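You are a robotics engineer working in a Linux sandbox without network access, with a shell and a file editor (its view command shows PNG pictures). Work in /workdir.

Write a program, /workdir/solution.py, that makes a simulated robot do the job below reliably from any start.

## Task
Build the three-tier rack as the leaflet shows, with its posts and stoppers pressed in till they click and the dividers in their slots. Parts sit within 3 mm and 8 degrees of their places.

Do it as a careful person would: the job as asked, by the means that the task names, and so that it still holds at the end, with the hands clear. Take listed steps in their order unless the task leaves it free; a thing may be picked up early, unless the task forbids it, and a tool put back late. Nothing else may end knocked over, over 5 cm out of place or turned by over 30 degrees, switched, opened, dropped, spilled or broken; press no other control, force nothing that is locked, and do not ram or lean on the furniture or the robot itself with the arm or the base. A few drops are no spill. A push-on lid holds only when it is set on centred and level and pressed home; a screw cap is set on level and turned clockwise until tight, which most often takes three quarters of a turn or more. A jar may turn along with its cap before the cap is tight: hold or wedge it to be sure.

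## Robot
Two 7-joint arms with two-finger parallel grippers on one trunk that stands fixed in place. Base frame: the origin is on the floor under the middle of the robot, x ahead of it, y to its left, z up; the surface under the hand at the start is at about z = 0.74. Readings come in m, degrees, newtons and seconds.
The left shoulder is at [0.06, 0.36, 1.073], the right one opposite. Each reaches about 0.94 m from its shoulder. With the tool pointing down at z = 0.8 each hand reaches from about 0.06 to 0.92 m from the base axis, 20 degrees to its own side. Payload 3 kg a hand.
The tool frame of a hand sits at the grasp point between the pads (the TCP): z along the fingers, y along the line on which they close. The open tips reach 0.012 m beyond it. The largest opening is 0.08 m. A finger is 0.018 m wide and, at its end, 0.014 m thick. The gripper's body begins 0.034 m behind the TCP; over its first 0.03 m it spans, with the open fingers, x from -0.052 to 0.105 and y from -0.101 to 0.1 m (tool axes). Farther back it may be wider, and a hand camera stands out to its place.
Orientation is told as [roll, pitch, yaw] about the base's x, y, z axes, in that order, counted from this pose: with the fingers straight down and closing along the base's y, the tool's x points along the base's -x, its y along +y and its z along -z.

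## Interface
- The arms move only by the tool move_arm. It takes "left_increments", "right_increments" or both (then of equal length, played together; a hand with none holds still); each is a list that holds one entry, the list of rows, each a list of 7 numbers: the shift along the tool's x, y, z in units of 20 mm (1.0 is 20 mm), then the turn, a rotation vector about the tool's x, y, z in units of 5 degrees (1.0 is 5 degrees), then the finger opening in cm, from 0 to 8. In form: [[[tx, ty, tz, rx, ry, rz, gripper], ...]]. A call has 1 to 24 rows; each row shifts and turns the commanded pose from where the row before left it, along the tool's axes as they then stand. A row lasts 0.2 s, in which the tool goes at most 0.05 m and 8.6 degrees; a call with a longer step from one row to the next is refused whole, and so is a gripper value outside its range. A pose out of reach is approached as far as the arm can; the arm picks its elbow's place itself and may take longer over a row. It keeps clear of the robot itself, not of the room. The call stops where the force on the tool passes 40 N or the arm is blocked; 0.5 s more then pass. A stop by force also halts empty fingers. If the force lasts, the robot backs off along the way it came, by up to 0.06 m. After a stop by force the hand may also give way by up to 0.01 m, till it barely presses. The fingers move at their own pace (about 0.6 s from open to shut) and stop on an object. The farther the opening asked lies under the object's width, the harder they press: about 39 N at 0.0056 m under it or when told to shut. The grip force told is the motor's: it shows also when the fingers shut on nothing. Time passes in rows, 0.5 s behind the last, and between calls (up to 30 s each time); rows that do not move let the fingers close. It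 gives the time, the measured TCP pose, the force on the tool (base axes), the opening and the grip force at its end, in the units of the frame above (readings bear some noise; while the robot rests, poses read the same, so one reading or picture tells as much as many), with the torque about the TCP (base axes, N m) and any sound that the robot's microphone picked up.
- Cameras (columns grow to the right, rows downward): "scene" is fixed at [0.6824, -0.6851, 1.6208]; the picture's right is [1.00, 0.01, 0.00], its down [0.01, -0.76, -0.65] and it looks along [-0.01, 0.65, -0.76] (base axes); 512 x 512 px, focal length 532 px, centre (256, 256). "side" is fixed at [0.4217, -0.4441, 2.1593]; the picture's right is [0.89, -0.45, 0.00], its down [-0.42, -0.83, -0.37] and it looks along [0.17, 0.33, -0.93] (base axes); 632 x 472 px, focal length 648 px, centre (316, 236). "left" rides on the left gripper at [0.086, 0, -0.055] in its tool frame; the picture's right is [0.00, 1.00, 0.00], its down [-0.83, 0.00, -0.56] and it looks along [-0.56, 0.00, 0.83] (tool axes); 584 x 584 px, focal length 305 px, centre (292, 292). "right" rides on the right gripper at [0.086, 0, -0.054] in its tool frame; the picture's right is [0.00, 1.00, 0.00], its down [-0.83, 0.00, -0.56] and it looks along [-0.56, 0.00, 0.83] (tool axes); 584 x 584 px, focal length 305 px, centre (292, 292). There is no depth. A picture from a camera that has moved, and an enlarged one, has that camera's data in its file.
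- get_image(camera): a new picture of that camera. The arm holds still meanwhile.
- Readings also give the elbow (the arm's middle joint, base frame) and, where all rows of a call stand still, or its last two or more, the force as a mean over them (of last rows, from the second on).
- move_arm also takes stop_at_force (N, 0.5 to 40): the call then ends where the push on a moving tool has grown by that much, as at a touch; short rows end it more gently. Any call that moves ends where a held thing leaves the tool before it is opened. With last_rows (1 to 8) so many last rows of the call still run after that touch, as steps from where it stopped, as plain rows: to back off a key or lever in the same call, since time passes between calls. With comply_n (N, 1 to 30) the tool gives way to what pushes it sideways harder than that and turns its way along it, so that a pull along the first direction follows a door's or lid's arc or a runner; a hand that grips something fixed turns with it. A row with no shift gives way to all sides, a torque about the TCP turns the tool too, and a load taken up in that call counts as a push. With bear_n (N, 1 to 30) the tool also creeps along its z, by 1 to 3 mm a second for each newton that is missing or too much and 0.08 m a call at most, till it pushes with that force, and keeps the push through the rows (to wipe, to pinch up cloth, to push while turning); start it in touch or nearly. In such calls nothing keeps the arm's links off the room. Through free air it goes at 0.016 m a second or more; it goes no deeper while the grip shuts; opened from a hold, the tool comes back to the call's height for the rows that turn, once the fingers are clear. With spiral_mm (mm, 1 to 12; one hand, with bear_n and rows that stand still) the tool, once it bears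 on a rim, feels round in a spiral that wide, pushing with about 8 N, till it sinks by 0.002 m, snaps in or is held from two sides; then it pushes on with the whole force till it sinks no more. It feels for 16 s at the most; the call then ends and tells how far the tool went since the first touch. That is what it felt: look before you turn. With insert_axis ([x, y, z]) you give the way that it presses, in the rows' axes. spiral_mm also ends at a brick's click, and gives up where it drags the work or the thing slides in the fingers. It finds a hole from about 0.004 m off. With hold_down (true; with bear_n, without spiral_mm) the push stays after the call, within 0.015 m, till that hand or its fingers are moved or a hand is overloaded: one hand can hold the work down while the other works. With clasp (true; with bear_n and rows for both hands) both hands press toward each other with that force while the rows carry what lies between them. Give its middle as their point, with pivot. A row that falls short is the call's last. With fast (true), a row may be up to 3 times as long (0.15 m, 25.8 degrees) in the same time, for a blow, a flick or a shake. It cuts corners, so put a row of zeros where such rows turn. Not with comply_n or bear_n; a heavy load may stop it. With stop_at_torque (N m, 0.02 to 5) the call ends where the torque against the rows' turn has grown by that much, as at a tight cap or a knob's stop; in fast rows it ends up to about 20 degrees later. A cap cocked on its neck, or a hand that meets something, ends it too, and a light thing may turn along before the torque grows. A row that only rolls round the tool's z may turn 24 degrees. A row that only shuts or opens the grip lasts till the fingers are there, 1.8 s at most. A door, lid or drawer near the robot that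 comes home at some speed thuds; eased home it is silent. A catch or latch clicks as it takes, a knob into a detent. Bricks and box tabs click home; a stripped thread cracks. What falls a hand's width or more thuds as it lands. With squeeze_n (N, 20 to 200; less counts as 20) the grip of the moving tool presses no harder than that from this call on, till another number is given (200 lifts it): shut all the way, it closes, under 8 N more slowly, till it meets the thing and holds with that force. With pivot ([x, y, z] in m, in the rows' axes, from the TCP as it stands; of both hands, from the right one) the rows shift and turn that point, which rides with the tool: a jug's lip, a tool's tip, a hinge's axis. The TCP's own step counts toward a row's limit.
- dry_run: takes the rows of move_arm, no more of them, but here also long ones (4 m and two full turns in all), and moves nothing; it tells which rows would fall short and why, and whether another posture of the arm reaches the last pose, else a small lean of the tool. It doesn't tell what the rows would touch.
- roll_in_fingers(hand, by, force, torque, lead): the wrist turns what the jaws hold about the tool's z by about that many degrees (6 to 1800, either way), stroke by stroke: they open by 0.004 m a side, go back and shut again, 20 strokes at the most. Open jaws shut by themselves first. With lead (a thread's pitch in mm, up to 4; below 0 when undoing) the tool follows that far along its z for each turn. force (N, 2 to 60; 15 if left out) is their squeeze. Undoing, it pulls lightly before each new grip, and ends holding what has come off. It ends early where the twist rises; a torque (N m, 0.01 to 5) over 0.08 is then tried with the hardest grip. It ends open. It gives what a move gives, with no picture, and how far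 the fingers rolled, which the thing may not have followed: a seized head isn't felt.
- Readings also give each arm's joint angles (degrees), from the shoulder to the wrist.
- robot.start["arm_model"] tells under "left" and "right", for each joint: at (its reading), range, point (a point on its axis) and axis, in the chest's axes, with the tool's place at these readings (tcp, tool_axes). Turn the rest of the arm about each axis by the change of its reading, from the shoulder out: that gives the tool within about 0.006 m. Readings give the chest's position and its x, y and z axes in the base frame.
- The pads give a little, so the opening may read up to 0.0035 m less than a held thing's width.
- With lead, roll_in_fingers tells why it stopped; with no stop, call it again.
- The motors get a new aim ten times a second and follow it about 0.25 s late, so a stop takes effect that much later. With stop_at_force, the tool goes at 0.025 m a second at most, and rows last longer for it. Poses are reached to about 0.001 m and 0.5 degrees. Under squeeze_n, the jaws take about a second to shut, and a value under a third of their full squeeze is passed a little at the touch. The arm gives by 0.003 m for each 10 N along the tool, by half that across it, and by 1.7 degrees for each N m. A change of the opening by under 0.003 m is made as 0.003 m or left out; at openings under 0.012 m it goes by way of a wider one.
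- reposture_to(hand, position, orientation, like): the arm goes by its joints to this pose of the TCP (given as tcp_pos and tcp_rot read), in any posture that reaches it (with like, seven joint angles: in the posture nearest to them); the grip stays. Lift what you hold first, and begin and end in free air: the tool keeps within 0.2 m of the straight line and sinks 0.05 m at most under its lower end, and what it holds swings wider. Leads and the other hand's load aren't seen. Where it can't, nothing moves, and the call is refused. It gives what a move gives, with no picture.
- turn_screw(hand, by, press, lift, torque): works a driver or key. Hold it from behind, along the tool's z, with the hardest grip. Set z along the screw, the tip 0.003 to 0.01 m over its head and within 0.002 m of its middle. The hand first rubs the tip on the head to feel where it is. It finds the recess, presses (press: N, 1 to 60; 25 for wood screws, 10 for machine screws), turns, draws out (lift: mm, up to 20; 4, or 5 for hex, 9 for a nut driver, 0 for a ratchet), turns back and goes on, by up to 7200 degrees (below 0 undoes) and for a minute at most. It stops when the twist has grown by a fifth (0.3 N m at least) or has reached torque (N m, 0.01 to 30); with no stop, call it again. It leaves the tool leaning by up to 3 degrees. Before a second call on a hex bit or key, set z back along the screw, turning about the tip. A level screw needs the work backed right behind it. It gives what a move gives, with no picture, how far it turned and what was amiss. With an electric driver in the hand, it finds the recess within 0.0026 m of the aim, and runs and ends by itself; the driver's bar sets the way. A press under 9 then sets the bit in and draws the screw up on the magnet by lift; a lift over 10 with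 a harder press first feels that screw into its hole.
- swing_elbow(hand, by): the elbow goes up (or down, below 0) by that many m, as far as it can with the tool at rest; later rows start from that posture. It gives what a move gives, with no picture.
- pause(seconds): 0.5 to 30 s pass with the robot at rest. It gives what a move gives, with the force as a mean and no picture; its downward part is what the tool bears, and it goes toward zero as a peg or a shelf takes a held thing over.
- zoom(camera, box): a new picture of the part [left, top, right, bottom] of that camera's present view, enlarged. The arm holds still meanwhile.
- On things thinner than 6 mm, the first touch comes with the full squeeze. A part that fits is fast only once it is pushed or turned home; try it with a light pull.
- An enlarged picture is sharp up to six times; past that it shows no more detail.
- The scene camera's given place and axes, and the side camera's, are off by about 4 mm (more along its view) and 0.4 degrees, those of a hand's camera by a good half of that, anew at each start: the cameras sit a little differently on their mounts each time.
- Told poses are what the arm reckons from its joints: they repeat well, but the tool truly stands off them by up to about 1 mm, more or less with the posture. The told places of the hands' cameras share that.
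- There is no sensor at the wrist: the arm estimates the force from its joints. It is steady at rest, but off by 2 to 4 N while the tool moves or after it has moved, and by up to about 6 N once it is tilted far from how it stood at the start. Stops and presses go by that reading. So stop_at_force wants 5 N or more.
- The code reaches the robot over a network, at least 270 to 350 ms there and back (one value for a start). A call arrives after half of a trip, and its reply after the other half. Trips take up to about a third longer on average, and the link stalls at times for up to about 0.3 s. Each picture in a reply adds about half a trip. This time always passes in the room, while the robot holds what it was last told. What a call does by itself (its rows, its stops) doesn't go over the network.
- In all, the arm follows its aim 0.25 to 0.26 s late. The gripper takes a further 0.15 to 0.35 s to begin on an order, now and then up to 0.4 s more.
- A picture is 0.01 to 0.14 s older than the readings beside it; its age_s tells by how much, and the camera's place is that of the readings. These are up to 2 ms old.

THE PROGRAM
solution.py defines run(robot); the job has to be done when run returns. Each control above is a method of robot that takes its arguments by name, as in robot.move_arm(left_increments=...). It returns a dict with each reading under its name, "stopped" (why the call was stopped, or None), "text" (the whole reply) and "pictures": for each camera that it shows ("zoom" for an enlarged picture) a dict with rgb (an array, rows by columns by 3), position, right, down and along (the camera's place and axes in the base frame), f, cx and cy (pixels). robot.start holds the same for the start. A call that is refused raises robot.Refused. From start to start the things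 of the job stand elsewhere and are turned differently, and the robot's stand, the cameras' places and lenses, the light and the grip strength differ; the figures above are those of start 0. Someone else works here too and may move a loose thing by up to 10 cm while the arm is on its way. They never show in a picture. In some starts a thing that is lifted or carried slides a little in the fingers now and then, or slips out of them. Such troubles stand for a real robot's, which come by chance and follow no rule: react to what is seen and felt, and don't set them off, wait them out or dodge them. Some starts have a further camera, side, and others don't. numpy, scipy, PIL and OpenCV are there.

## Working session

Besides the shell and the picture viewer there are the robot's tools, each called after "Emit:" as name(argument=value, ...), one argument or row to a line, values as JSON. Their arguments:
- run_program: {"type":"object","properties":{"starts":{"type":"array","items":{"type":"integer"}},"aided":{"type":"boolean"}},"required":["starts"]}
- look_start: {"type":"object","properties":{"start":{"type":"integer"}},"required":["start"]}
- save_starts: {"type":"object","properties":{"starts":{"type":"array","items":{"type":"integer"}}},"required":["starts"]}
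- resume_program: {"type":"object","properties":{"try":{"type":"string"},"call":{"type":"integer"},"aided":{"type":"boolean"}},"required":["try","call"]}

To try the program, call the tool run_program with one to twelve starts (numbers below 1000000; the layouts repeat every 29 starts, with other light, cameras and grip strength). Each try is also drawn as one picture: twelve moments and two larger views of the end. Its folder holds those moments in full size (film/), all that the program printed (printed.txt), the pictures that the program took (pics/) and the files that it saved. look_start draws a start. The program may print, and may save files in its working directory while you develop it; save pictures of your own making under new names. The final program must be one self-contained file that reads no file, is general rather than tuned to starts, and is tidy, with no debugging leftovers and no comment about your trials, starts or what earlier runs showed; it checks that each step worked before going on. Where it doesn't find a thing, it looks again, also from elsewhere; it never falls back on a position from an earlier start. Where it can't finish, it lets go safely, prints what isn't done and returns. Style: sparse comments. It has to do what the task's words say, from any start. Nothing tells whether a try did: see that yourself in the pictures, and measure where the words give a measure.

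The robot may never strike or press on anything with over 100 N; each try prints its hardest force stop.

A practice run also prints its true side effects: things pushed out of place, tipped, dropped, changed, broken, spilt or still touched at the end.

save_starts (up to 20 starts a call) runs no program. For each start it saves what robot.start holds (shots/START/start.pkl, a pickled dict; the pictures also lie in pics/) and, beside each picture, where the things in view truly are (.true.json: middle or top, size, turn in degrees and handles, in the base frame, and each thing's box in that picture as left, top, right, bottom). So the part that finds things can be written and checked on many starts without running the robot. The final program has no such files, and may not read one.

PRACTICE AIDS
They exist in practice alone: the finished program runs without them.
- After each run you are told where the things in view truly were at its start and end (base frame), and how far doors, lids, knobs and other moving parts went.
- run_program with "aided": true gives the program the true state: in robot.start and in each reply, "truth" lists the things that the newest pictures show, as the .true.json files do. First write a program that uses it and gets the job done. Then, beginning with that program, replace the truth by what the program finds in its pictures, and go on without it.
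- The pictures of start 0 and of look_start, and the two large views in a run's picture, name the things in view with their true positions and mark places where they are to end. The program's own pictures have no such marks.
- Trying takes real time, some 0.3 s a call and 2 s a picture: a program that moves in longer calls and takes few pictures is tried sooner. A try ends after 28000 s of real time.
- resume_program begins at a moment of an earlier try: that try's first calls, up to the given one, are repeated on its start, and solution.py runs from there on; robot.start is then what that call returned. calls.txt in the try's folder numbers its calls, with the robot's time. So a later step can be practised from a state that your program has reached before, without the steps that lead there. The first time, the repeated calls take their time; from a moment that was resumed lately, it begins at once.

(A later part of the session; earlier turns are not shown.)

Emit:
run_program(
  starts=[282,283,284,285,286,287,288,289,290,291,292,293],
)

```text
start 282: the program ran to its end; ended at 1288 s after 610 calls; force stops 0; side effects: none; picture: runs/055_start282/film.png
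truly, at the start (base frame, m): lavender rack tray middle [0.876, -0.106, 0.769], turned 170.0 degrees; pink rack tray middle [0.883, 0.215, 0.769], turned -90.0 degrees; teal rack tray middle [0.928, -0.371, 0.769], turned -175.0 degrees; yellow divider middle [0.727, -0.24, 0.769], turned -90.0 degrees; yellow divider middle [0.727, -0.292, 0.769], turned -90.0 degrees; yellow divider middle [0.727, -0.344, 0.769], turned -90.0 degrees; yellow divider middle [0.727, -0.396, 0.769], turned -90.0 degrees; white rack post middle [0.69, 0.305, 0.796], turned -180.0 degrees; white rack post middle [0.69, 0.253, 0.796], turned 180.0 degrees; white rack post middle [0.69, 0.201, 0.796], turned 180.0 degrees; white rack post middle [0.69, 0.149, 0.796], turned 180.0 degrees; white rack post middle [0.745, 0.305, 0.796], turned -180.0 degrees; white rack post middle [0.745, 0.253, 0.796], turned -180.0 degrees; white rack post middle [0.745, 0.201, 0.796], turned -180.0 degrees; white rack post middle [0.745, 0.149, 0.796], turned -180.0 degrees; white corner stopper middle [0.735, 0.115, 0.76], turned -6.0 degrees
truly, at the end (base frame, m): lavender rack tray middle [0.804, -0.031, 0.769], turned -90.0 degrees; pink rack tray middle [0.804, -0.031, 0.874], turned -90.0 degrees; teal rack tray middle [0.804, -0.032, 0.979], turned -90.0 degrees; yellow divider middle [0.803, -0.062, 0.773], turned -90.0 degrees; yellow divider middle [0.804, 0.0, 0.773], turned -90.0 degrees; yellow divider middle [0.804, -0.063, 0.983], turned -91.0 degrees; yellow divider middle [0.805, -0.001, 0.983], turned 89.0 degrees; white rack post middle [0.873, 0.067, 0.821], turned -136.0 degrees; white rack post middle [0.874, 0.067, 0.926], turned -165.0 degrees; white rack post middle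 [0.872, -0.131, 0.926], turned 178.0 degrees; white rack post middle [0.872, -0.131, 0.821], turned 149.0 degrees; white rack post middle [0.734, -0.13, 0.821], turned 104.0 degrees; white rack post middle [0.735, 0.068, 0.821], turned -179.0 degrees; white rack post middle [0.734, -0.13, 0.926], turned -166.0 degrees; white rack post middle [0.736, 0.068, 0.926], turned 179.0 degrees; white corner stopper middle [0.735, -0.131, 1.002], turned -93.0 degrees
The rack is built.

start 283: the program ran to its end; ended at 1155 s after 538 calls; force stops 1, the hardest at 42 N; side effects: none; picture: runs/055_start283/film.png
truly, at the start (base frame, m): lavender rack tray middle [0.745, -0.15, 0.769], turned -90.0 degrees; pink rack tray middle [0.783, 0.115, 0.769], turned -90.0 degrees; teal rack tray middle [0.828, -0.475, 0.769], turned -172.0 degrees; yellow divider middle [0.627, -0.34, 0.769], turned -90.0 degrees; yellow divider middle [0.627, -0.392, 0.769], turned -90.0 degrees; yellow divider middle [0.627, -0.444, 0.769], turned -90.0 degrees; yellow divider middle [0.627, -0.496, 0.769], turned -90.0 degrees; white rack post middle [0.59, 0.205, 0.796], turned 180.0 degrees; white rack post middle [0.59, 0.153, 0.796], turned 180.0 degrees; white rack post middle [0.59, 0.101, 0.796], turned 180.0 degrees; white rack post middle [0.59, 0.049, 0.796], turned 180.0 degrees; white rack post middle [0.645, 0.205, 0.796], turned 180.0 degrees; white rack post middle [0.645, 0.153, 0.796], turned 180.0 degrees; white rack post middle [0.645, 0.101, 0.796], turned 180.0 degrees; white rack post middle [0.645, 0.049, 0.796], turned 180.0 degrees; white corner stopper middle [0.894, -0.142, 0.75], turned -30.0 degrees
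truly, at the end (base frame, m): lavender rack tray middle [0.746, -0.151, 0.769], turned -90.0 degrees; pink rack tray middle [0.746, -0.151, 0.874], turned -90.0 degrees; teal rack tray middle [0.747, -0.15, 0.979], turned -90.0 degrees; yellow divider middle [0.746, -0.182, 0.773], turned -90.0 degrees; yellow divider middle [0.745, -0.12, 0.773], turned -91.0 degrees; yellow divider middle [0.746, -0.182, 0.983], turned -90.0 degrees; yellow divider middle [0.747, -0.12, 0.983], turned -90.0 degrees; white rack post middle [0.816, -0.052, 0.926], turned 117.0 degrees; white rack post middle [0.677, -0.249, 0.926], turned -179.0 degrees; white rack post middle [0.815, -0.25, 0.926], turned 104.0 degrees; white rack post middle [0.814, -0.251, 0.821], turned -179.0 degrees; white rack post middle [0.677, -0.052, 0.821], turned -179.0 degrees; white rack post middle [0.678, -0.051, 0.926], turned 179.0 degrees; white rack post middle [0.815, -0.053, 0.821], turned 134.0 degrees; white rack post middle [0.676, -0.25, 0.821], turned -180.0 degrees; white corner stopper middle [0.815, -0.25, 1.002], turned 109.0 degrees
Trying again, as the white post has slid down to its pin.
Trying again, as the white stopper does not click.
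The rack is built.

start 284: the program ran to its end; ended at 1415 s after 577 calls; force stops 0; side effects: none; picture: runs/055_start284/film.png
truly, at the start (base frame, m): lavender rack tray middle [0.745, -0.05, 0.769], turned -90.0 degrees; pink rack tray middle [0.783, 0.215, 0.769], turned -90.0 degrees; teal rack tray middle [0.79, -0.315, 0.769], turned -90.0 degrees; yellow divider middle [0.627, -0.24, 0.769], turned -90.0 degrees; yellow divider middle [0.627, -0.292, 0.769], turned -90.0 degrees; yellow divider middle [0.627, -0.344, 0.769], turned -90.0 degrees; yellow divider middle [0.627, -0.396, 0.769], turned -90.0 degrees; white rack post middle [0.59, 0.305, 0.796], turned 180.0 degrees; white rack post middle [0.59, 0.253, 0.796], turned 180.0 degrees; white rack post middle [0.59, 0.201, 0.796], turned 180.0 degrees; white rack post middle [0.59, 0.149, 0.796], turned 180.0 degrees; white rack post middle [0.645, 0.305, 0.796], turned 180.0 degrees; white rack post middle [0.645, 0.253, 0.796], turned 180.0 degrees; white rack post middle [0.645, 0.201, 0.796], turned 180.0 degrees; white rack post middle [0.645, 0.149, 0.796], turned 180.0 degrees; white corner stopper middle [0.562, 0.103, 0.76], turned 8.0 degrees
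truly, at the end (base frame, m): lavender rack tray middle [0.746, -0.051, 0.769], turned -90.0 degrees; pink rack tray middle [0.746, -0.05, 0.874], turned -90.0 degrees; teal rack tray middle [0.79, -0.315, 0.769], turned -90.0 degrees; yellow divider middle [0.746, -0.082, 0.773], turned -90.0 degrees; yellow divider middle [0.746, -0.02, 0.773], turned -90.0 degrees; yellow divider middle [0.627, -0.344, 0.769], turned -90.0 degrees; yellow divider middle [0.627, -0.396, 0.769], turned -90.0 degrees; white rack post middle [0.815, 0.048, 0.821], turned -154.0 degrees; white rack post middle [0.677, 0.048, 0.821], turned 179.0 degrees; white rack post middle [0.814, -0.15, 0.926], turned 178.0 degrees; white rack post middle [0.715, 0.01, 0.777], turned -46.0 degrees; white rack post middle [0.676, -0.15, 0.821], turned -118.0 degrees; white rack post middle [0.815, 0.048, 0.926], turned -75.0 degrees; white rack post middle [0.676, -0.149, 0.926], turned -163.0 degrees; white rack post middle [0.814, -0.15, 0.821], turned -179.0 degrees; white corner stopper middle [0.593, -0.001, 0.775], turned -67.0 degrees
Trying again, as the white post slipped out.
Trying again, as no post can be brought to its place.
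Trying again, as no post can be brought to its place.
Trying again, as no post can be brought to its place.
Trying again, as no post can be brought to its place.
Trying again, as no post can be brought to its place.
Trying again, as no post can be brought to its place.
Trying again, as no post can be brought to its place.
Trying again, as no post can be brought to its place.
Trying again, as no post can be brought to its place.
The rack is not finished, as no post can be brought to its place. Not complete: the posts on the pink tray, the next tray on the pink tray, the dividers on the teal tray, the stoppers on the teal tray.

start 285: the program ran to its end; ended at 1078 s after 504 calls; force stops 0; side effects: none; picture: runs/055_start285/film.png
truly, at the start (base frame, m): lavender rack tray middle [0.732, -0.048, 0.769], turned -88.0 degrees; pink rack tray middle [0.795, 0.267, 0.769], turned 177.0 degrees; teal rack tray middle [0.785, -0.311, 0.769], turned -88.0 degrees; yellow divider middle [0.62, -0.241, 0.769], turned -88.0 degrees; yellow divider middle [0.621, -0.293, 0.769], turned -88.0 degrees; yellow divider middle [0.623, -0.345, 0.769], turned -88.0 degrees; yellow divider middle [0.624, -0.397, 0.769], turned -88.0 degrees; white rack post middle [0.567, 0.303, 0.796], turned -178.0 degrees; white rack post middle [0.569, 0.251, 0.796], turned -178.0 degrees; white rack post middle [0.57, 0.199, 0.796], turned -178.0 degrees; white rack post middle [0.572, 0.147, 0.796], turned -178.0 degrees; white rack post middle [0.622, 0.304, 0.796], turned -178.0 degrees; white rack post middle [0.624, 0.252, 0.796], turned -178.0 degrees; white rack post middle [0.625, 0.2, 0.796], turned -178.0 degrees; white rack post middle [0.627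, 0.148, 0.796], turned -178.0 degrees; white corner stopper middle [0.544, -0.214, 0.76], turned -172.0 degrees
truly, at the end (base frame, m): lavender rack tray middle [0.734, -0.049, 0.769], turned -89.0 degrees; pink rack tray middle [0.733, -0.048, 0.874], turned 91.0 degrees; teal rack tray middle [0.734, -0.049, 0.979], turned -89.0 degrees; yellow divider middle [0.734, -0.08, 0.773], turned -89.0 degrees; yellow divider middle [0.733, -0.018, 0.773], turned -89.0 degrees; yellow divider middle [0.735, -0.08, 0.983], turned -89.0 degrees; yellow divider middle [0.734, -0.018, 0.983], turned -89.0 degrees; white rack post middle [0.667, -0.149, 0.821], turned -134.0 degrees; white rack post middle [0.8, 0.052, 0.926], turned -86.0 degrees; white rack post middle [0.662, 0.049, 0.926], turned -178.0 degrees; white rack post middle [0.805, -0.146, 0.821], turned -176.0 degrees; white rack post middle [0.8, 0.052, 0.821], turned -164.0 degrees; white rack post middle [0.662, 0.049, 0.821], turned -177.0 degrees; white rack post middle [0.667, -0.149, 0.926], turned -131.0 degrees; white rack post middle [0.805, -0.146, 0.926], turned 170.0 degrees; white corner stopper middle [0.663, 0.049, 1.002], turned -137.0 degrees
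Trying again, as the teal tray is not where it was.
The rack is built.

start 286: the program ran to its end; ended at 1150 s after 514 calls; force stops 0; side effects: none; picture: runs/055_start286/film.png
truly, at the start (base frame, m): lavender rack tray middle [0.734, -0.043, 0.769], turned -91.0 degrees; pink rack tray middle [0.793, 0.291, 0.769], turned 1.0 degrees; teal rack tray middle [0.774, -0.309, 0.769], turned -91.0 degrees; yellow divider middle [0.613, -0.231, 0.769], turned -91.0 degrees; yellow divider middle [0.612, -0.283, 0.769], turned -91.0 degrees; yellow divider middle [0.611, -0.335, 0.769], turned -91.0 degrees; yellow divider middle [0.61, -0.387, 0.769], turned -91.0 degrees; white rack post middle [0.585, 0.314, 0.796], turned 179.0 degrees; white rack post middle [0.584, 0.262, 0.796], turned 179.0 degrees; white rack post middle [0.583, 0.21, 0.796], turned 179.0 degrees; white rack post middle [0.582, 0.158, 0.796], turned 179.0 degrees; white rack post middle [0.64, 0.313, 0.796], turned 179.0 degrees; white rack post middle [0.639, 0.261, 0.796], turned 179.0 degrees; white rack post middle [0.638, 0.209, 0.796], turned 179.0 degrees; white rack post middle [0.637, 0.157, 0.796], turned 179.0 degrees; white corner stopper middle [0.543, -0.189, 0.76], turned 75.0 degrees
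truly, at the end (base frame, m): lavender rack tray middle [0.737, -0.036, 0.769], turned -92.0 degrees; pink rack tray middle [0.738, -0.036, 0.874], turned -92.0 degrees; teal rack tray middle [0.738, -0.036, 0.979], turned -92.0 degrees; yellow divider middle [0.736, -0.067, 0.773], turned -92.0 degrees; yellow divider middle [0.738, -0.005, 0.773], turned -92.0 degrees; yellow divider middle [0.737, -0.067, 0.983], turned -92.0 degrees; yellow divider middle [0.739, -0.005, 0.983], turned -92.0 degrees; white rack post middle [0.665, -0.133, 0.821], turned 176.0 degrees; white rack post middle [0.671, 0.065, 0.821], turned 179.0 degrees; white rack post middle [0.672, 0.065, 0.926], turned 177.0 degrees; white rack post middle [0.803, -0.137, 0.821], turned 178.0 degrees; white rack post middle [0.809, 0.061, 0.821], turned -155.0 degrees; white rack post middle [0.81, 0.061, 0.926], turned -154.0 degrees; white rack post middle [0.665, -0.132, 0.926], turned 176.0 degrees; white rack post middle [0.803, -0.137, 0.926], turned 164.0 degrees; white corner stopper middle [0.666, -0.133, 1.002], turned -112.0 degrees
Trying again, as the white stopper does not lie as it seemed.
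The rack is built.

start 287: the program ran to its end; ended at 1025 s after 492 calls; force stops 0; side effects: none; picture: runs/055_start287/film.png
truly, at the start (base frame, m): lavender rack tray middle [0.748, -0.003, 0.769], turned 162.0 degrees; pink rack tray middle [0.768, 0.274, 0.769], turned -90.0 degrees; teal rack tray middle [0.775, -0.308, 0.769], turned 98.0 degrees; yellow divider middle [0.61, -0.18, 0.769], turned -90.0 degrees; yellow divider middle [0.61, -0.232, 0.769], turned -90.0 degrees; yellow divider middle [0.61, -0.284, 0.769], turned -90.0 degrees; yellow divider middle [0.609, -0.336, 0.769], turned -90.0 degrees; white rack post middle [0.575, 0.365, 0.796], turned 180.0 degrees; white rack post middle [0.575, 0.313, 0.796], turned 180.0 degrees; white rack post middle [0.575, 0.261, 0.796], turned 180.0 degrees; white rack post middle [0.575, 0.209, 0.796], turned 180.0 degrees; white rack post middle [0.63, 0.365, 0.796], turned 180.0 degrees; white rack post middle [0.63, 0.313, 0.796], turned 180.0 degrees; white rack post middle [0.63, 0.261, 0.796], turned 180.0 degrees; white rack post middle [0.63, 0.209, 0.796], turned 180.0 degrees; white corner stopper middle [0.574, 0.039, 0.767], turned 126.0 degrees
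truly, at the end (base frame, m): lavender rack tray middle [0.687, 0.011, 0.769], turned 89.0 degrees; pink rack tray middle [0.688, 0.011, 0.874], turned -91.0 degrees; teal rack tray middle [0.688, 0.011, 0.979], turned 89.0 degrees; yellow divider middle [0.687, -0.019, 0.773], turned -91.0 degrees; yellow divider middle [0.687, 0.043, 0.773], turned -91.0 degrees; yellow divider middle [0.688, -0.02, 0.983], turned -91.0 degrees; yellow divider middle [0.688, 0.042, 0.983], turned -91.0 degrees; white rack post middle [0.757, 0.109, 0.821], turned -178.0 degrees; white rack post middle [0.755, -0.089, 0.926], turned -91.0 degrees; white rack post middle [0.758, 0.109, 0.926], turned -180.0 degrees; white rack post middle [0.755, -0.089, 0.821], turned -176.0 degrees; white rack post middle [0.617, -0.087, 0.821], turned -180.0 degrees; white rack post middle [0.619, 0.111, 0.821], turned 179.0 degrees; white rack post middle [0.617, -0.087, 0.926], turned 178.0 degrees; white rack post middle [0.62, 0.111, 0.926], turned 180.0 degrees; white corner stopper middle [0.617, -0.087, 1.002], turned 140.0 degrees
The rack is built.

start 288: the program ran to its end; ended at 1204 s after 557 calls; force stops 0; side effects: none; picture: runs/055_start288/film.png
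truly, at the start (base frame, m): lavender rack tray middle [0.821, 0.002, 0.769], turned -18.0 degrees; pink rack tray middle [0.842, 0.272, 0.769], turned -93.0 degrees; teal rack tray middle [0.824, -0.258, 0.769], turned -93.0 degrees; yellow divider middle [0.665, -0.175, 0.769], turned -93.0 degrees; yellow divider middle [0.663, -0.227, 0.769], turned -93.0 degrees; yellow divider middle [0.66, -0.279, 0.769], turned -93.0 degrees; yellow divider middle [0.658, -0.331, 0.769], turned -93.0 degrees; white rack post middle [0.653, 0.371, 0.796], turned 177.0 degrees; white rack post middle [0.651, 0.319, 0.796], turned 177.0 degrees; white rack post middle [0.648, 0.267, 0.796], turned 177.0 degrees; white rack post middle [0.646, 0.215, 0.796], turned 177.0 degrees; white rack post middle [0.708, 0.368, 0.796], turned 177.0 degrees; white rack post middle [0.706, 0.316, 0.796], turned 177.0 degrees; white rack post middle [0.703, 0.264, 0.796], turned 177.0 degrees; white rack post middle [0.701, 0.212, 0.796], turned 177.0 degrees; white corner stopper middle [0.607, -0.094, 0.76], turned 97.0 degrees
truly, at the end (base frame, m): lavender rack tray middle [0.75, 0.011, 0.769], turned -94.0 degrees; pink rack tray middle [0.75, 0.012, 0.874], turned -94.0 degrees; teal rack tray middle [0.751, 0.011, 0.979], turned -94.0 degrees; yellow divider middle [0.748, -0.019, 0.773], turned -94.0 degrees; yellow divider middle [0.752, 0.043, 0.773], turned 86.0 degrees; yellow divider middle [0.749, -0.02, 0.983], turned -94.0 degrees; yellow divider middle [0.753, 0.042, 0.983], turned 86.0 degrees; white rack post middle [0.675, -0.083, 0.821], turned 172.0 degrees; white rack post middle [0.688, 0.115, 0.821], turned 174.0 degrees; white rack post middle [0.826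, 0.106, 0.926], turned -159.0 degrees; white rack post middle [0.813, -0.092, 0.821], turned 174.0 degrees; white rack post middle [0.825, 0.106, 0.821], turned 174.0 degrees; white rack post middle [0.812, -0.092, 0.926], turned -175.0 degrees; white rack post middle [0.675, -0.083, 0.926], turned 172.0 degrees; white rack post middle [0.688, 0.115, 0.926], turned 173.0 degrees; white corner stopper middle [0.689, 0.114, 1.002], turned 107.0 degrees
The rack is built.

start 289: the program ran to its end; ended at 1029 s after 485 calls; force stops 0; side effects: none; picture: runs/055_start289/film.png
truly, at the start (base frame, m): lavender rack tray middle [0.862, 0.063, 0.769], turned -39.0 degrees; pink rack tray middle [0.883, 0.333, 0.769], turned -92.0 degrees; teal rack tray middle [0.875, -0.197, 0.769], turned -92.0 degrees; yellow divider middle [0.714, -0.118, 0.769], turned -92.0 degrees; yellow divider middle [0.713, -0.17, 0.769], turned -92.0 degrees; yellow divider middle [0.711, -0.222, 0.769], turned -92.0 degrees; yellow divider middle [0.71, -0.274, 0.769], turned -92.0 degrees; white rack post middle [0.692, 0.428, 0.796], turned 178.0 degrees; white rack post middle [0.691, 0.376, 0.796], turned 178.0 degrees; white rack post middle [0.689, 0.324, 0.796], turned 178.0 degrees; white rack post middle [0.688, 0.272, 0.796], turned 178.0 degrees; white rack post middle [0.747, 0.426, 0.796], turned 178.0 degrees; white rack post middle [0.746, 0.374, 0.796], turned 178.0 degrees; white rack post middle [0.744, 0.322, 0.796], turned 178.0 degrees; white rack post middle [0.743, 0.27, 0.796], turned 178.0 degrees; white corner stopper middle [0.683, 0.202, 0.76], turned -19.0 degrees
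truly, at the end (base frame, m): lavender rack tray middle [0.804, 0.141, 0.769], turned -87.0 degrees; pink rack tray middle [0.804, 0.14, 0.874], turned -87.0 degrees; teal rack tray middle [0.804, 0.14, 0.979], turned -87.0 degrees; yellow divider middle [0.805, 0.109, 0.773], turned -87.0 degrees; yellow divider middle [0.802, 0.171, 0.773], turned -87.0 degrees; yellow divider middle [0.805, 0.108, 0.983], turned -87.0 degrees; yellow divider middle [0.71, -0.274, 0.769], turned -92.0 degrees; white rack post middle [0.73, 0.236, 0.821], turned -174.0 degrees; white rack post middle [0.878, 0.045, 0.926], turned -164.0 degrees; white rack post middle [0.741, 0.038, 0.926], turned -178.0 degrees; white rack post middle [0.867, 0.244, 0.821], turned 164.0 degrees; white rack post middle [0.741, 0.038, 0.821], turned 180.0 degrees; white rack post middle [0.868, 0.243, 0.926], turned -173.0 degrees; white rack post middle [0.73, 0.235, 0.926], turned -178.0 degrees; white rack post middle [0.878, 0.046, 0.821], turned 91.0 degrees; white corner stopper middle [0.686, 0.13, 0.776], turned 70.0 degrees
Trying again, as the lavender tray is not where it was.
Trying again, as the yellow divider cannot be set down as it is held.
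Trying again, as the yellow divider cannot be set down as it is held.
Trying again, as the white post has slid down to its pin.
Trying again, as no divider can be brought to its place.
Trying again, as no divider can be brought to its place.
Trying again, as no divider can be brought to its place.
Trying again, as no divider can be brought to its place.
Trying again, as no divider can be brought to its place.
Trying again, as no divider can be brought to its place.
Trying again, as no divider can be brought to its place.
Trying again, as no divider can be brought to its place.
Trying again, as no divider can be brought to its place.
The rack is not finished, as no divider can be brought to its place. Not complete: the dividers on the teal tray, the stoppers on the teal tray.

start 290: the program ran to its end; ended at 1364 s after 632 calls; force stops 0; side effects: none; picture: runs/055_start290/film.png
truly, at the start (base frame, m): lavender rack tray middle [0.77, 0.013, 0.769], turned -90.0 degrees; pink rack tray middle [0.874, 0.336, 0.769], turned 172.0 degrees; teal rack tray middle [0.815, -0.251, 0.769], turned -90.0 degrees; yellow divider middle [0.652, -0.177, 0.769], turned -90.0 degrees; yellow divider middle [0.652, -0.229, 0.769], turned -90.0 degrees; yellow divider middle [0.652, -0.281, 0.769], turned -90.0 degrees; yellow divider middle [0.653, -0.333, 0.769], turned -90.0 degrees; white rack post middle [0.614, 0.368, 0.796], turned -180.0 degrees; white rack post middle [0.614, 0.316, 0.796], turned -180.0 degrees; white rack post middle [0.614, 0.264, 0.796], turned -180.0 degrees; white rack post middle [0.614, 0.212, 0.796], turned -180.0 degrees; white rack post middle [0.669, 0.368, 0.796], turned -180.0 degrees; white rack post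 middle [0.669, 0.316, 0.796], turned -180.0 degrees; white rack post middle [0.669, 0.264, 0.796], turned -180.0 degrees; white rack post middle [0.669, 0.212, 0.796], turned -180.0 degrees; white corner stopper middle [0.581, -0.029, 0.76], turned -13.0 degrees
truly, at the end (base frame, m): lavender rack tray middle [0.769, 0.012, 0.769], turned -90.0 degrees; pink rack tray middle [0.769, 0.012, 0.874], turned 90.0 degrees; teal rack tray middle [0.769, 0.013, 0.979], turned -90.0 degrees; yellow divider middle [0.769, -0.019, 0.773], turned -90.0 degrees; yellow divider middle [0.769, 0.044, 0.773], turned 90.0 degrees; yellow divider middle [0.769, -0.018, 0.983], turned 90.0 degrees; yellow divider middle [0.769, 0.044, 0.983], turned 90.0 degrees; white rack post middle [0.838, 0.111, 0.821], turned -152.0 degrees; white rack post middle [0.7, 0.111, 0.821], turned 177.0 degrees; white rack post middle [0.7, 0.111, 0.926], turned 180.0 degrees; white rack post middle [0.838, -0.087, 0.821], turned 177.0 degrees; white rack post middle [0.838, 0.111, 0.926], turned -147.0 degrees; white rack post middle [0.7, -0.087, 0.821], turned -180.0 degrees; white rack post middle [0.7, -0.087, 0.926], turned 178.0 degrees; white corner stopper middle [0.701, 0.112, 1.002], turned 132.0 degrees; white corner stopper middle [0.839, 0.111, 1.002], turned 107.0 degrees
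Trying again, as the white post has slid down to its pin.
Trying again, as the white post slipped out.
Trying again, as the white post has slid down to its pin.
Trying again, as the white stopper slipped out.
The rack is built.

start 291: the program ran to its end; ended at 1238 s after 586 calls; force stops 0; side effects: none; picture: runs/055_start291/film.png
truly, at the start (base frame, m): lavender rack tray middle [0.839, -0.089, 0.769], turned -91.0 degrees; pink rack tray middle [0.886, 0.22, 0.769], turned -76.0 degrees; teal rack tray middle [0.88, -0.355, 0.769], turned -91.0 degrees; yellow divider middle [0.718, -0.277, 0.769], turned -91.0 degrees; yellow divider middle [0.717, -0.329, 0.769], turned -91.0 degrees; yellow divider middle [0.716, -0.381, 0.769], turned -91.0 degrees; yellow divider middle [0.715, -0.433, 0.769], turned -91.0 degrees; white rack post middle [0.69, 0.269, 0.796], turned 179.0 degrees; white rack post middle [0.689, 0.217, 0.796], turned 179.0 degrees; white rack post middle [0.689, 0.165, 0.796], turned 179.0 degrees; white rack post middle [0.688, 0.113, 0.796], turned 179.0 degrees; white rack post middle [0.745, 0.268, 0.796], turned 179.0 degrees; white rack post middle [0.744, 0.216, 0.796], turned 179.0 degrees; white rack post middle [0.744, 0.164, 0.796], turned 179.0 degrees; white rack post middle [0.743, 0.112, 0.796], turned 179.0 degrees; white corner stopper middle [0.703, -0.208, 0.76], turned 41.0 degrees
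truly, at the end (base frame, m): lavender rack tray middle [0.813, -0.028, 0.769], turned -91.0 degrees; pink rack tray middle [0.813, -0.028, 0.874], turned -91.0 degrees; teal rack tray middle [0.813, -0.029, 0.979], turned -91.0 degrees; yellow divider middle [0.812, -0.059, 0.773], turned -91.0 degrees; yellow divider middle [0.814, 0.004, 0.773], turned 89.0 degrees; yellow divider middle [0.812, -0.059, 0.983], turned 89.0 degrees; yellow divider middle [0.814, 0.003, 0.983], turned 89.0 degrees; white rack post middle [0.884, 0.069, 0.821], turned 118.0 degrees; white rack post middle [0.884, 0.069, 0.926], turned 129.0 degrees; white rack post middle [0.879, -0.129, 0.926], turned 179.0 degrees; white rack post middle [0.741, -0.125, 0.821], turned 178.0 degrees; white rack post middle [0.746, 0.073, 0.821], turned 178.0 degrees; white rack post middle [0.741, -0.126, 0.926], turned 177.0 degrees; white rack post middle [0.746, 0.072, 0.926], turned 177.0 degrees; white rack post middle [0.879, -0.128, 0.821], turned -168.0 degrees; white corner stopper middle [0.879, -0.129, 1.002], turned -118.0 degrees
Trying again, as the teal tray slipped out.
The rack is built.

start 292: the program ran to its end; ended at 1368 s after 632 calls; force stops 0; side effects: none; picture: runs/055_start292/film.png
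truly, at the start (base frame, m): lavender rack tray middle [0.828, 0.001, 0.769], turned -58.0 degrees; pink rack tray middle [0.883, 0.343, 0.769], turned 172.0 degrees; teal rack tray middle [0.84, -0.265, 0.769], turned -90.0 degrees; yellow divider middle [0.677, -0.19, 0.769], turned -90.0 degrees; yellow divider middle [0.677, -0.242, 0.769], turned -90.0 degrees; yellow divider middle [0.677, -0.294, 0.769], turned -90.0 degrees; yellow divider middle [0.677, -0.346, 0.769], turned -90.0 degrees; white rack post middle [0.64, 0.355, 0.796], turned 180.0 degrees; white rack post middle [0.64, 0.303, 0.796], turned 180.0 degrees; white rack post middle [0.64, 0.251, 0.796], turned 180.0 degrees; white rack post middle [0.64, 0.199, 0.796], turned 180.0 degrees; white rack post middle [0.695, 0.355, 0.796], turned 180.0 degrees; white rack post middle [0.695, 0.303, 0.796], turned 180.0 degrees; white rack post middle [0.695, 0.251, 0.796], turned 180.0 degrees; white rack post middle [0.695, 0.199, 0.796], turned 180.0 degrees; white corner stopper middle [0.754, 0.221, 0.76], turned 94.0 degrees
truly, at the end (base frame, m): lavender rack tray middle [0.758, 0.059, 0.769], turned -90.0 degrees; pink rack tray middle [0.758, 0.059, 0.874], turned 90.0 degrees; teal rack tray middle [0.758, 0.059, 0.979], turned -90.0 degrees; yellow divider middle [0.758, 0.027, 0.773], turned -90.0 degrees; yellow divider middle [0.758, 0.089, 0.773], turned 90.0 degrees; yellow divider middle [0.758, 0.029, 0.983], turned -90.0 degrees; yellow divider middle [0.758, 0.091, 0.983], turned 91.0 degrees; white rack post middle [0.69, -0.041, 0.821], turned -179.0 degrees; white rack post middle [0.828, -0.04, 0.926], turned -91.0 degrees; white rack post middle [0.826, 0.158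, 0.926], turned -148.0 degrees; white rack post middle [0.828, -0.04, 0.821], turned 166.0 degrees; white rack post middle [0.826, 0.158, 0.821], turned -179.0 degrees; white rack post middle [0.688, 0.157, 0.821], turned -178.0 degrees; white rack post middle [0.69, -0.041, 0.926], turned 180.0 degrees; white rack post middle [0.689, 0.157, 0.926], turned 179.0 degrees; white corner stopper middle [0.69, -0.04, 1.002], turned -130.0 degrees
Trying again, as the yellow divider slipped out.
Trying again, as the white stopper has turned in the fingers.
The rack is built.

start 293: the program ran to its end; ended at 1198 s after 541 calls; force stops 0; side effects: none; picture: runs/055_start293/film.png
truly, at the start (base frame, m): lavender rack tray middle [0.753, -0.122, 0.769], turned 81.0 degrees; pink rack tray middle [0.769, 0.137, 0.769], turned -90.0 degrees; teal rack tray middle [0.773, -0.393, 0.769], turned -90.0 degrees; yellow divider middle [0.61, -0.317, 0.769], turned -90.0 degrees; yellow divider middle [0.61, -0.369, 0.769], turned -90.0 degrees; yellow divider middle [0.609, -0.421, 0.769], turned -90.0 degrees; yellow divider middle [0.609, -0.473, 0.769], turned -90.0 degrees; white rack post middle [0.576, 0.228, 0.796], turned 180.0 degrees; white rack post middle [0.576, 0.176, 0.796], turned 180.0 degrees; white rack post middle [0.576, 0.124, 0.796], turned 180.0 degrees; white rack post middle [0.575, 0.072, 0.796], turned 180.0 degrees; white rack post middle [0.631, 0.228, 0.796], turned 180.0 degrees; white rack post middle [0.631, 0.176, 0.796], turned 180.0 degrees; white rack post middle [0.631, 0.124, 0.796], turned 180.0 degrees; white rack post middle [0.63, 0.072, 0.796], turned 180.0 degrees; white corner stopper middle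 [0.583, -0.006, 0.76], turned 146.0 degrees
truly, at the end (base frame, m): lavender rack tray middle [0.756, -0.121, 0.769], turned 81.0 degrees; pink rack tray middle [0.756, -0.121, 0.874], turned -99.0 degrees; teal rack tray middle [0.756, -0.121, 0.979], turned -100.0 degrees; yellow divider middle [0.75, -0.152, 0.773], turned -99.0 degrees; yellow divider middle [0.761, -0.091, 0.773], turned -99.0 degrees; yellow divider middle [0.751, -0.151, 0.983], turned -100.0 degrees; yellow divider middle [0.761, -0.09, 0.983], turned -100.0 degrees; white rack post middle [0.703, -0.013, 0.821], turned -178.0 degrees; white rack post middle [0.671, -0.207, 0.926], turned -173.0 degrees; white rack post middle [0.672, -0.208, 0.821], turned -170.0 degrees; white rack post middle [0.808, -0.23, 0.821], turned 173.0 degrees; white rack post middle [0.704, -0.012, 0.926], turned -176.0 degrees; white rack post middle [0.84, -0.035, 0.926], turned 125.0 degrees; white rack post middle [0.808, -0.23, 0.926], turned 170.0 degrees; white rack post middle [0.84, -0.035, 0.821], turned 138.0 degrees; white corner stopper middle [0.704, -0.011, 1.002], turned 93.0 degrees
The rack is built.
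```

```bash
cd /workdir; grep -v '^      t' runs/055_start289/log.txt | grep -v picture | cut -c1-170 | grep -E 'STEP|pick|site|aim|TROUBLE|give|make|relay|rack moved' | (head -30; echo ...; tail -40); ls runs/055_start289/*.pkl | tail -14; echo; grep -n -i -E 'passes|40 N|force on' runs/055_start283/log.txt | cut -c1-330 | head
```

```text
site inf [] 3.98 [0.7945 0.07  ]
relay stopper 118 [3.3, 3.3, 3.8, 3.9, 3.9, 4.1, 4.1, 4.3] 9.1
pick white stopper at [0.6774 0.2043 0.7603] left cost 9.08 (0.6831 0.2024 0.7658 -108.8 0.0 30.0)
   aim (0.6843 0.1266 0.7817 -110.0 0.1 30.0) 7.9
relay stopper 118 [4.0, 4.0, 4.1, 4.2, 5.0, 5.0, 5.2, 5.3] 10.0
pick white stopper at [ 0.7671 -0.0749  0.7603] right cost 10.00 (0.7671 -0.0749 0.7629 104.7 0.0 0.0)
   aim (0.6770 0.0683 0.7795 160.0 0.0 -0.4) 8.9
pick lavender tray at [0.8619 0.0632 0.7693] left cost 1.41 (0.7907 0.1206 0.7793 51.1 0.0 -12.0)
   aim (0.7969 0.1615 0.7789 -1.6 -0.0 -12.0) 0.4
STEP divider lavender [0.7929 0.0391 0.7532]
pick yellow divider at [ 0.7138 -0.1178  0.7694] left cost 1.09 (0.7138 -0.1178 0.7814 -181.6 -0.0 22.0)
   aim (0.7927 0.0391 0.7849 -181.8 0.0 22.0) 0.5
STEP divider lavender [0.7946 0.1011 0.7532]
pick yellow divider at [ 0.7124 -0.1699  0.7693] left cost 2.04 (0.6974 -0.1694 0.7813 -181.6 -0.0 22.0)
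   aim (0.7799 0.1015 0.7847 -181.5 0.0 22.0) 0.5
   rack moved [74.4, -7.2, 0.0, -0.0, -0.0, 4.4]
TROUBLE the lavender tray is not where it was 
STEP divider lavender [0.8014 0.1753 0.7532]
TROUBLE the yellow divider cannot be set down as it is held 
STEP divider lavender [0.8014 0.1753 0.7532]
TROUBLE the yellow divider cannot be set down as it is held 
   aim (0.6978 -0.1695 0.7810 -181.6 -0.0 22.0) 1.8
STEP divider lavender [0.8018 0.1761 0.7533]
pick yellow divider at [ 0.7155 -0.1695  0.7699] left cost 4.92 (0.7305 -0.1698 0.7819 -180.9 -0.0 30.0)
   aim (0.8162 0.1768 0.7853 -177.2 0.0 30.0) 1.9
STEP post lavender [0.877  0.0489 0.7755]
pick white post at [0.7426 0.2706 0.7969] left cost 5.75 (0.7426 0.2706 0.8204 -90.0 0.0 38.0)
   aim (0.8768 0.0489 0.8444 -177.0 0.1 38.0) 1.6
STEP post lavender [0.8666 0.2449 0.7753]
pick white post at [0.6876 0.272  0.7971] left cost 4.87 (0.6876 0.2720 0.8206 -135.0 0.0 30.0)
...
runs/055_start289/job0610.pkl
runs/055_start289/job0646.pkl
runs/055_start289/job0732.pkl
runs/055_start289/job0779.pkl
runs/055_start289/job0810.pkl
runs/055_start289/job0845.pkl
runs/055_start289/job0887.pkl
runs/055_start289/job0938.pkl
runs/055_start289/search013_1.pkl
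runs/055_start289/trouble0277.pkl
runs/055_start289/trouble0749.pkl
runs/055_start289/trouble0938.pkl
runs/055_start289/trouble0976.pkl
runs/055_start289/trouble1012.pkl

95:      t198 r (0.7448 -0.1801 0.7845 0.0 0.0 -0.4) err [0.4, 0.4, 5.1] [0.2, 0.1, -0.2] F [1.3, 0.3, -1.3] w 0.0041 q [17, 50, -3, 87, 3, 43, 13] {'stop_at_force': 7} stopped in row 19 (right hand): the force on the tool changed by as much as was asked; the commanded pose now  
124:      t242 r (0.7447 -0.1176 0.7849 -0.3 -0.1 -0.1) err [0.8, 0.4, 5.0] [-0.1, -0.0, -0.2] F [2.2, 0.0, -2.2] w 0.0041 q [21, 53, -1, 80, 1, 47, 19] {'stop_at_force': 7} stopped in row 19 (right hand): the force on the tool changed by as much as was asked; the commanded pose now  
179:      t321 r (0.8126 -0.2484 0.8447 45.9 0.0 -12.1) err [-0.3, 0.2, 6.4] [-0.0, 0.1, 0.3] F [1.0, -1.0, -0.9] w 0.0181 q [6, 49, 2, 81, 10, 41, -46] {'stop_at_force': 7} stopped in row 9 (right hand): the force on the tool changed by as much as was asked; the commanded pose now l 
181:      t324 r (0.8135 -0.2478 0.8448 45.9 -0.1 -12.2) err [0.9, 0.6, 13.7] [-0.0, -0.1, -0.1] F [0.9, -0.7, 0.7] w 0.0181 q [6, 49, 2, 80, 9, 41, -46] {'stop_at_force': 16} stopped in row 11 (right hand): the force on the tool changed by as much as was asked; the commanded pose now  
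182:      t329 r (0.8138 -0.2484 0.8432 45.9 -0.5 -12.8) err [0.3, -0.6, 16.8] [0.0, -0.4, -0.6] F [1.3, 1.4, 1.6] w 0.0181 q [6, 49, 2, 81, 10, 40, -46] {'stop_at_force': 24} stopped in row 16 (right hand): the force on the tool changed by as much as was asked; the commanded pose now  heard: snap
208:      t370 r (0.6750 -0.2486 0.8448 45.4 -0.2 0.0) err [0.6, 0.6, 6.0] [0.1, 0.0, 0.2] F [-0.7, -1.6, -2.5] w 0.0181 q [13, 31, -3, 111, 2, 38, -36] {'stop_at_force': 7} stopped in row 10 (right hand): the force on the tool changed by as much as was asked; the commanded pose now  
210:      t372 r (0.6754 -0.2488 0.8438 45.5 -0.3 -0.3) err [0.4, -0.2, 12.6] [0.1, -0.1, -0.3] F [0.4, -1.4, -2.6] w 0.0181 q [13, 31, -3, 111, 2, 38, -37] {'stop_at_force': 16} stopped in row 10 (right hand): the force on the tool changed by as much as was asked; the commanded pose now  heard: snap
238:      t415 r (0.8126 -0.0514 0.8442 44.9 0.5 -21.6) err [0.7, -0.2, 6.0] [0.1, 0.2, 0.4] F [1.9, -1.0, -1.8] w 0.0181 q [28, 57, -9, 71, 27, 35, -40] {'stop_at_force': 7} stopped in row 10 (right hand): the force on the tool changed by as much as was asked; the commanded pose now  
240:      t418 r (0.8124 -0.0511 0.8430 44.8 0.2 -22.1) err [-0.2, 0.3, 12.4] [-0.1, -0.3, -0.5] F [1.7, -1.2, -2.3] w 0.0181 q [28, 57, -8, 72, 27, 34, -41] {'stop_at_force': 16} stopped in row 11 (right hand): the force on the tool changed by as much as was asked; the commanded pose now  heard: snap
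266:      t456 l (0.6754 -0.0519 0.8448 -74.9 0.1 -0.2) err [0.5, -0.5, 6.2] [-0.2, 0.1, -0.1] F [1.2, 1.1, 2.0] w 0.0178 q [30, 50, 6, 77, -5, 53, -38] {'stop_at_force': 7} stopped in row 10 (left hand): the force on the tool changed by as much as was asked; the commanded pose now l 
```

```bash
cd /workdir && for s in 282 283 285 286 287 288 290 291 292 293; do echo $s; grep -E 'seated|rack moved' runs/055_start$s/log.txt | tail -7 | cut -c1-110; done
```

```text
282
   rack moved [-0.0, -0.3, 0.0, -0.0, -0.0, 0.5]
   seated yellow divider 240 0.91 [-0.3, 0.1, 0.2, -0.1, -0.1, -0.2]
   seated yellow divider 282 0.9 [0.1, -0.0, -0.3, -0.1, -0.0, -0.5]
   seated white stopper 114 0.97 [0.2, -0.1, -0.0, -0.2, -0.2, -1.4]
   seated white stopper 94 1.0 [-0.1, 0.0, -0.1, -0.1, 0.7, 1.4]
   seated white stopper 97 0.81 [0.0, -0.2, 0.3, -0.5, -0.0, -0.1]
   seated white stopper 71 0.77 [0.1, 0.8, 0.6, 1.7, -0.4, -0.3]
283
   rack moved [-0.4, 0.7, 0.0, 0.0, 0.0, -0.1]
   seated yellow divider 244 0.81 [-0.2, -0.2, -0.2, -0.0, -0.1, -0.1]
   seated yellow divider 172 0.95 [-0.3, -0.7, -0.9, 0.0, 0.3, -0.1]
   seated white stopper 120 0.96 [0.0, -0.2, -0.3, -0.1, -0.7, -0.3]
   seated white stopper 82 0.82 [-0.2, 0.0, 0.4, 0.1, 0.4, -0.1]
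   seated white stopper 96 0.97 [-0.1, 0.2, -0.1, -0.0, 0.2, 0.9]
   seated white stopper 109 0.94 [0.1, 0.1, 0.3, 0.2, -0.8, 1.0]
285
   rack moved [-0.2, -0.8, 0.0, -0.0, -0.0, -0.1]
   seated yellow divider 240 0.84 [0.1, 0.3, 0.2, 0.9, 0.0, 0.0]
   seated yellow divider 263 0.94 [0.2, -0.2, 0.2, -0.1, 0.1, -0.1]
   seated white stopper 109 0.8 [-0.3, -0.0, 0.8, 0.6, 0.3, -0.6]
   seated white stopper 119 0.97 [-0.2, 0.1, -0.0, 0.3, 0.8, -0.5]
   seated white stopper 84 0.98 [-0.4, -0.0, 0.6, -0.2, 0.8, -1.4]
   seated white stopper 96 0.98 [0.3, -0.0, -0.0, 0.3, -0.7, 0.4]
286
   rack moved [0.4, 0.2, 0.0, 0.0, -0.0, 0.3]
   seated yellow divider 265 0.85 [0.1, -0.2, 0.6, -0.0, 0.1, 0.0]
   seated yellow divider 283 0.78 [-0.5, 0.2, 0.9, 0.1, 0.1, 0.1]
   seated white stopper 85 0.98 [0.3, 0.5, 0.9, 0.6, -0.2, 0.1]
   seated white stopper 95 0.99 [-0.1, 0.1, 0.2, -0.1, 0.4, -0.2]
   seated white stopper 118 1.0 [-0.0, 0.3, 0.2, 0.8, -0.0, -0.9]
   seated white stopper 108 0.8 [-0.5, -0.6, 1.1, -0.3, 0.4, 0.3]
287
   seated yellow divider 302 0.9 [-0.2, -0.2, -0.2, -0.1, 0.1, -0.1]
   seated yellow divider 259 0.7 [0.4, -2.2, -0.1, -3.0, 0.0, -0.2]
   seated yellow divider 235 0.97 [0.4, 0.3, 0.1, 0.4, -0.3, -0.2]
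   seated white stopper 99 0.98 [-0.1, 0.5, -0.0, 0.7, -0.4, -0.5]
   seated white stopper 86 0.95 [-1.0, -0.2, 0.8, 0.2, 1.9, -0.8]
   seated white stopper 114 0.82 [-0.9, -0.0, 1.1, -0.2, 1.3, 1.0]
   seated white stopper 125 0.98 [-0.6, -0.3, 0.2, -1.2, 2.0, 0.8]
288
   rack moved [-0.6, -0.2, -0.0, -0.0, -0.0, 0.1]
   seated yellow divider 272 0.94 [-0.6, 0.1, 0.3, -0.1, 0.0, 0.1]
   seated yellow divider 274 0.84 [0.2, 1.1, 0.4, 1.6, 0.0, -0.0]
   seated white stopper 77 0.81 [-1.3, -1.0, 1.3, -1.2, 2.1, 0.7]
   seated white stopper 116 0.96 [0.3, 0.1, 0.2, -0.2, -0.9, 0.3]
   seated white stopper 95 1.0 [-0.1, -0.3, -0.4, -0.2, 0.6, 0.9]
   seated white stopper 102 0.75 [-0.4, 0.6, 1.2, 0.2, 0.6, -0.8]
290
   seated yellow divider 264 0.9 [0.0, -0.3, 0.2, 0.0, 0.1, -0.0]
   seated yellow divider 281 0.65 [0.0, 1.8, 0.5, 3.0, -0.1, -0.1]
   seated yellow divider 252 1.0 [-0.1, -0.2, 0.2, 0.1, -0.2, -0.0]
   seated white stopper 117 0.98 [0.2, -0.0, 0.2, -0.2, -0.6, -1.2]
   seated white stopper 97 0.99 [-0.0, 0.0, 0.1, -0.0, 0.1, 0.2]
   seated white stopper 104 0.72 [-0.3, 0.2, 0.4, 0.2, 0.6, 0.1]
   seated white stopper 69 0.7 [-0.7, -0.8, 1.1, -1.3, 1.0, -0.2]
291
   rack moved [-0.9, 0.2, -0.0, -0.0, -0.0, 0.2]
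   seated yellow divider 227 0.85 [-0.2, -0.5, -0.2, -0.2, -0.2, 0.0]
   seated yellow divider 254 0.83 [-0.1, -0.2, -0.3, -0.0, 0.0, 0.0]
   seated white stopper 114 0.97 [0.1, 0.1, -0.1, 0.0, 0.1, -0.5]
   seated white stopper 95 0.97 [-0.2, 0.1, -0.0, -0.1, 0.3, 0.6]
   seated white stopper 95 0.59 [0.1, -0.1, 0.1, -0.6, -0.2, -0.6]
   seated white stopper 78 0.83 [-0.2, 0.7, 0.9, 1.1, 0.5, -0.6]
292
   rack moved [-0.5, 0.4, -0.0, -0.0, 0.0, 0.2]
   seated yellow divider 269 0.88 [0.1, -0.4, 0.1, -0.0, -0.1, 0.2]
   seated white stopper 120 0.95 [0.0, -0.5, 0.6, -1.5, -0.5, 1.0]
   seated white stopper 95 0.99 [-0.1, -0.4, 0.1, -0.7, 0.5, 0.9]
   seated white stopper 87 0.71 [-0.8, -1.1, 1.4, -1.2, 1.3, -0.6]
   seated yellow divider 247 0.87 [-0.6, 0.4, 0.4, 0.0, 0.2, -0.1]
   seated white stopper 109 0.97 [-0.2, 0.8, 1.5, 0.4, 0.0, -0.6]
293
   rack moved [0.7, -0.4, -0.0, 0.0, 0.0, 0.0]
   seated yellow divider 278 0.93 [0.3, 0.5, 0.4, 0.1, 0.0, 0.0]
   seated yellow divider 268 0.88 [0.1, 0.2, 0.4, -0.0, 0.2, 0.0]
   seated white stopper 85 0.51 [-0.5, 0.2, 1.0, -0.4, 0.8, 0.8]
   seated white stopper 92 1.0 [-0.2, 0.1, 0.1, -0.1, 0.9, 0.2]
   seated white stopper 117 0.88 [-0.3, -0.8, 1.2, -0.9, 0.4, 0.7]
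   seated white stopper 123 0.98 [-0.1, 0.1, -0.1, 0.9, 0.4, -1.8]
```

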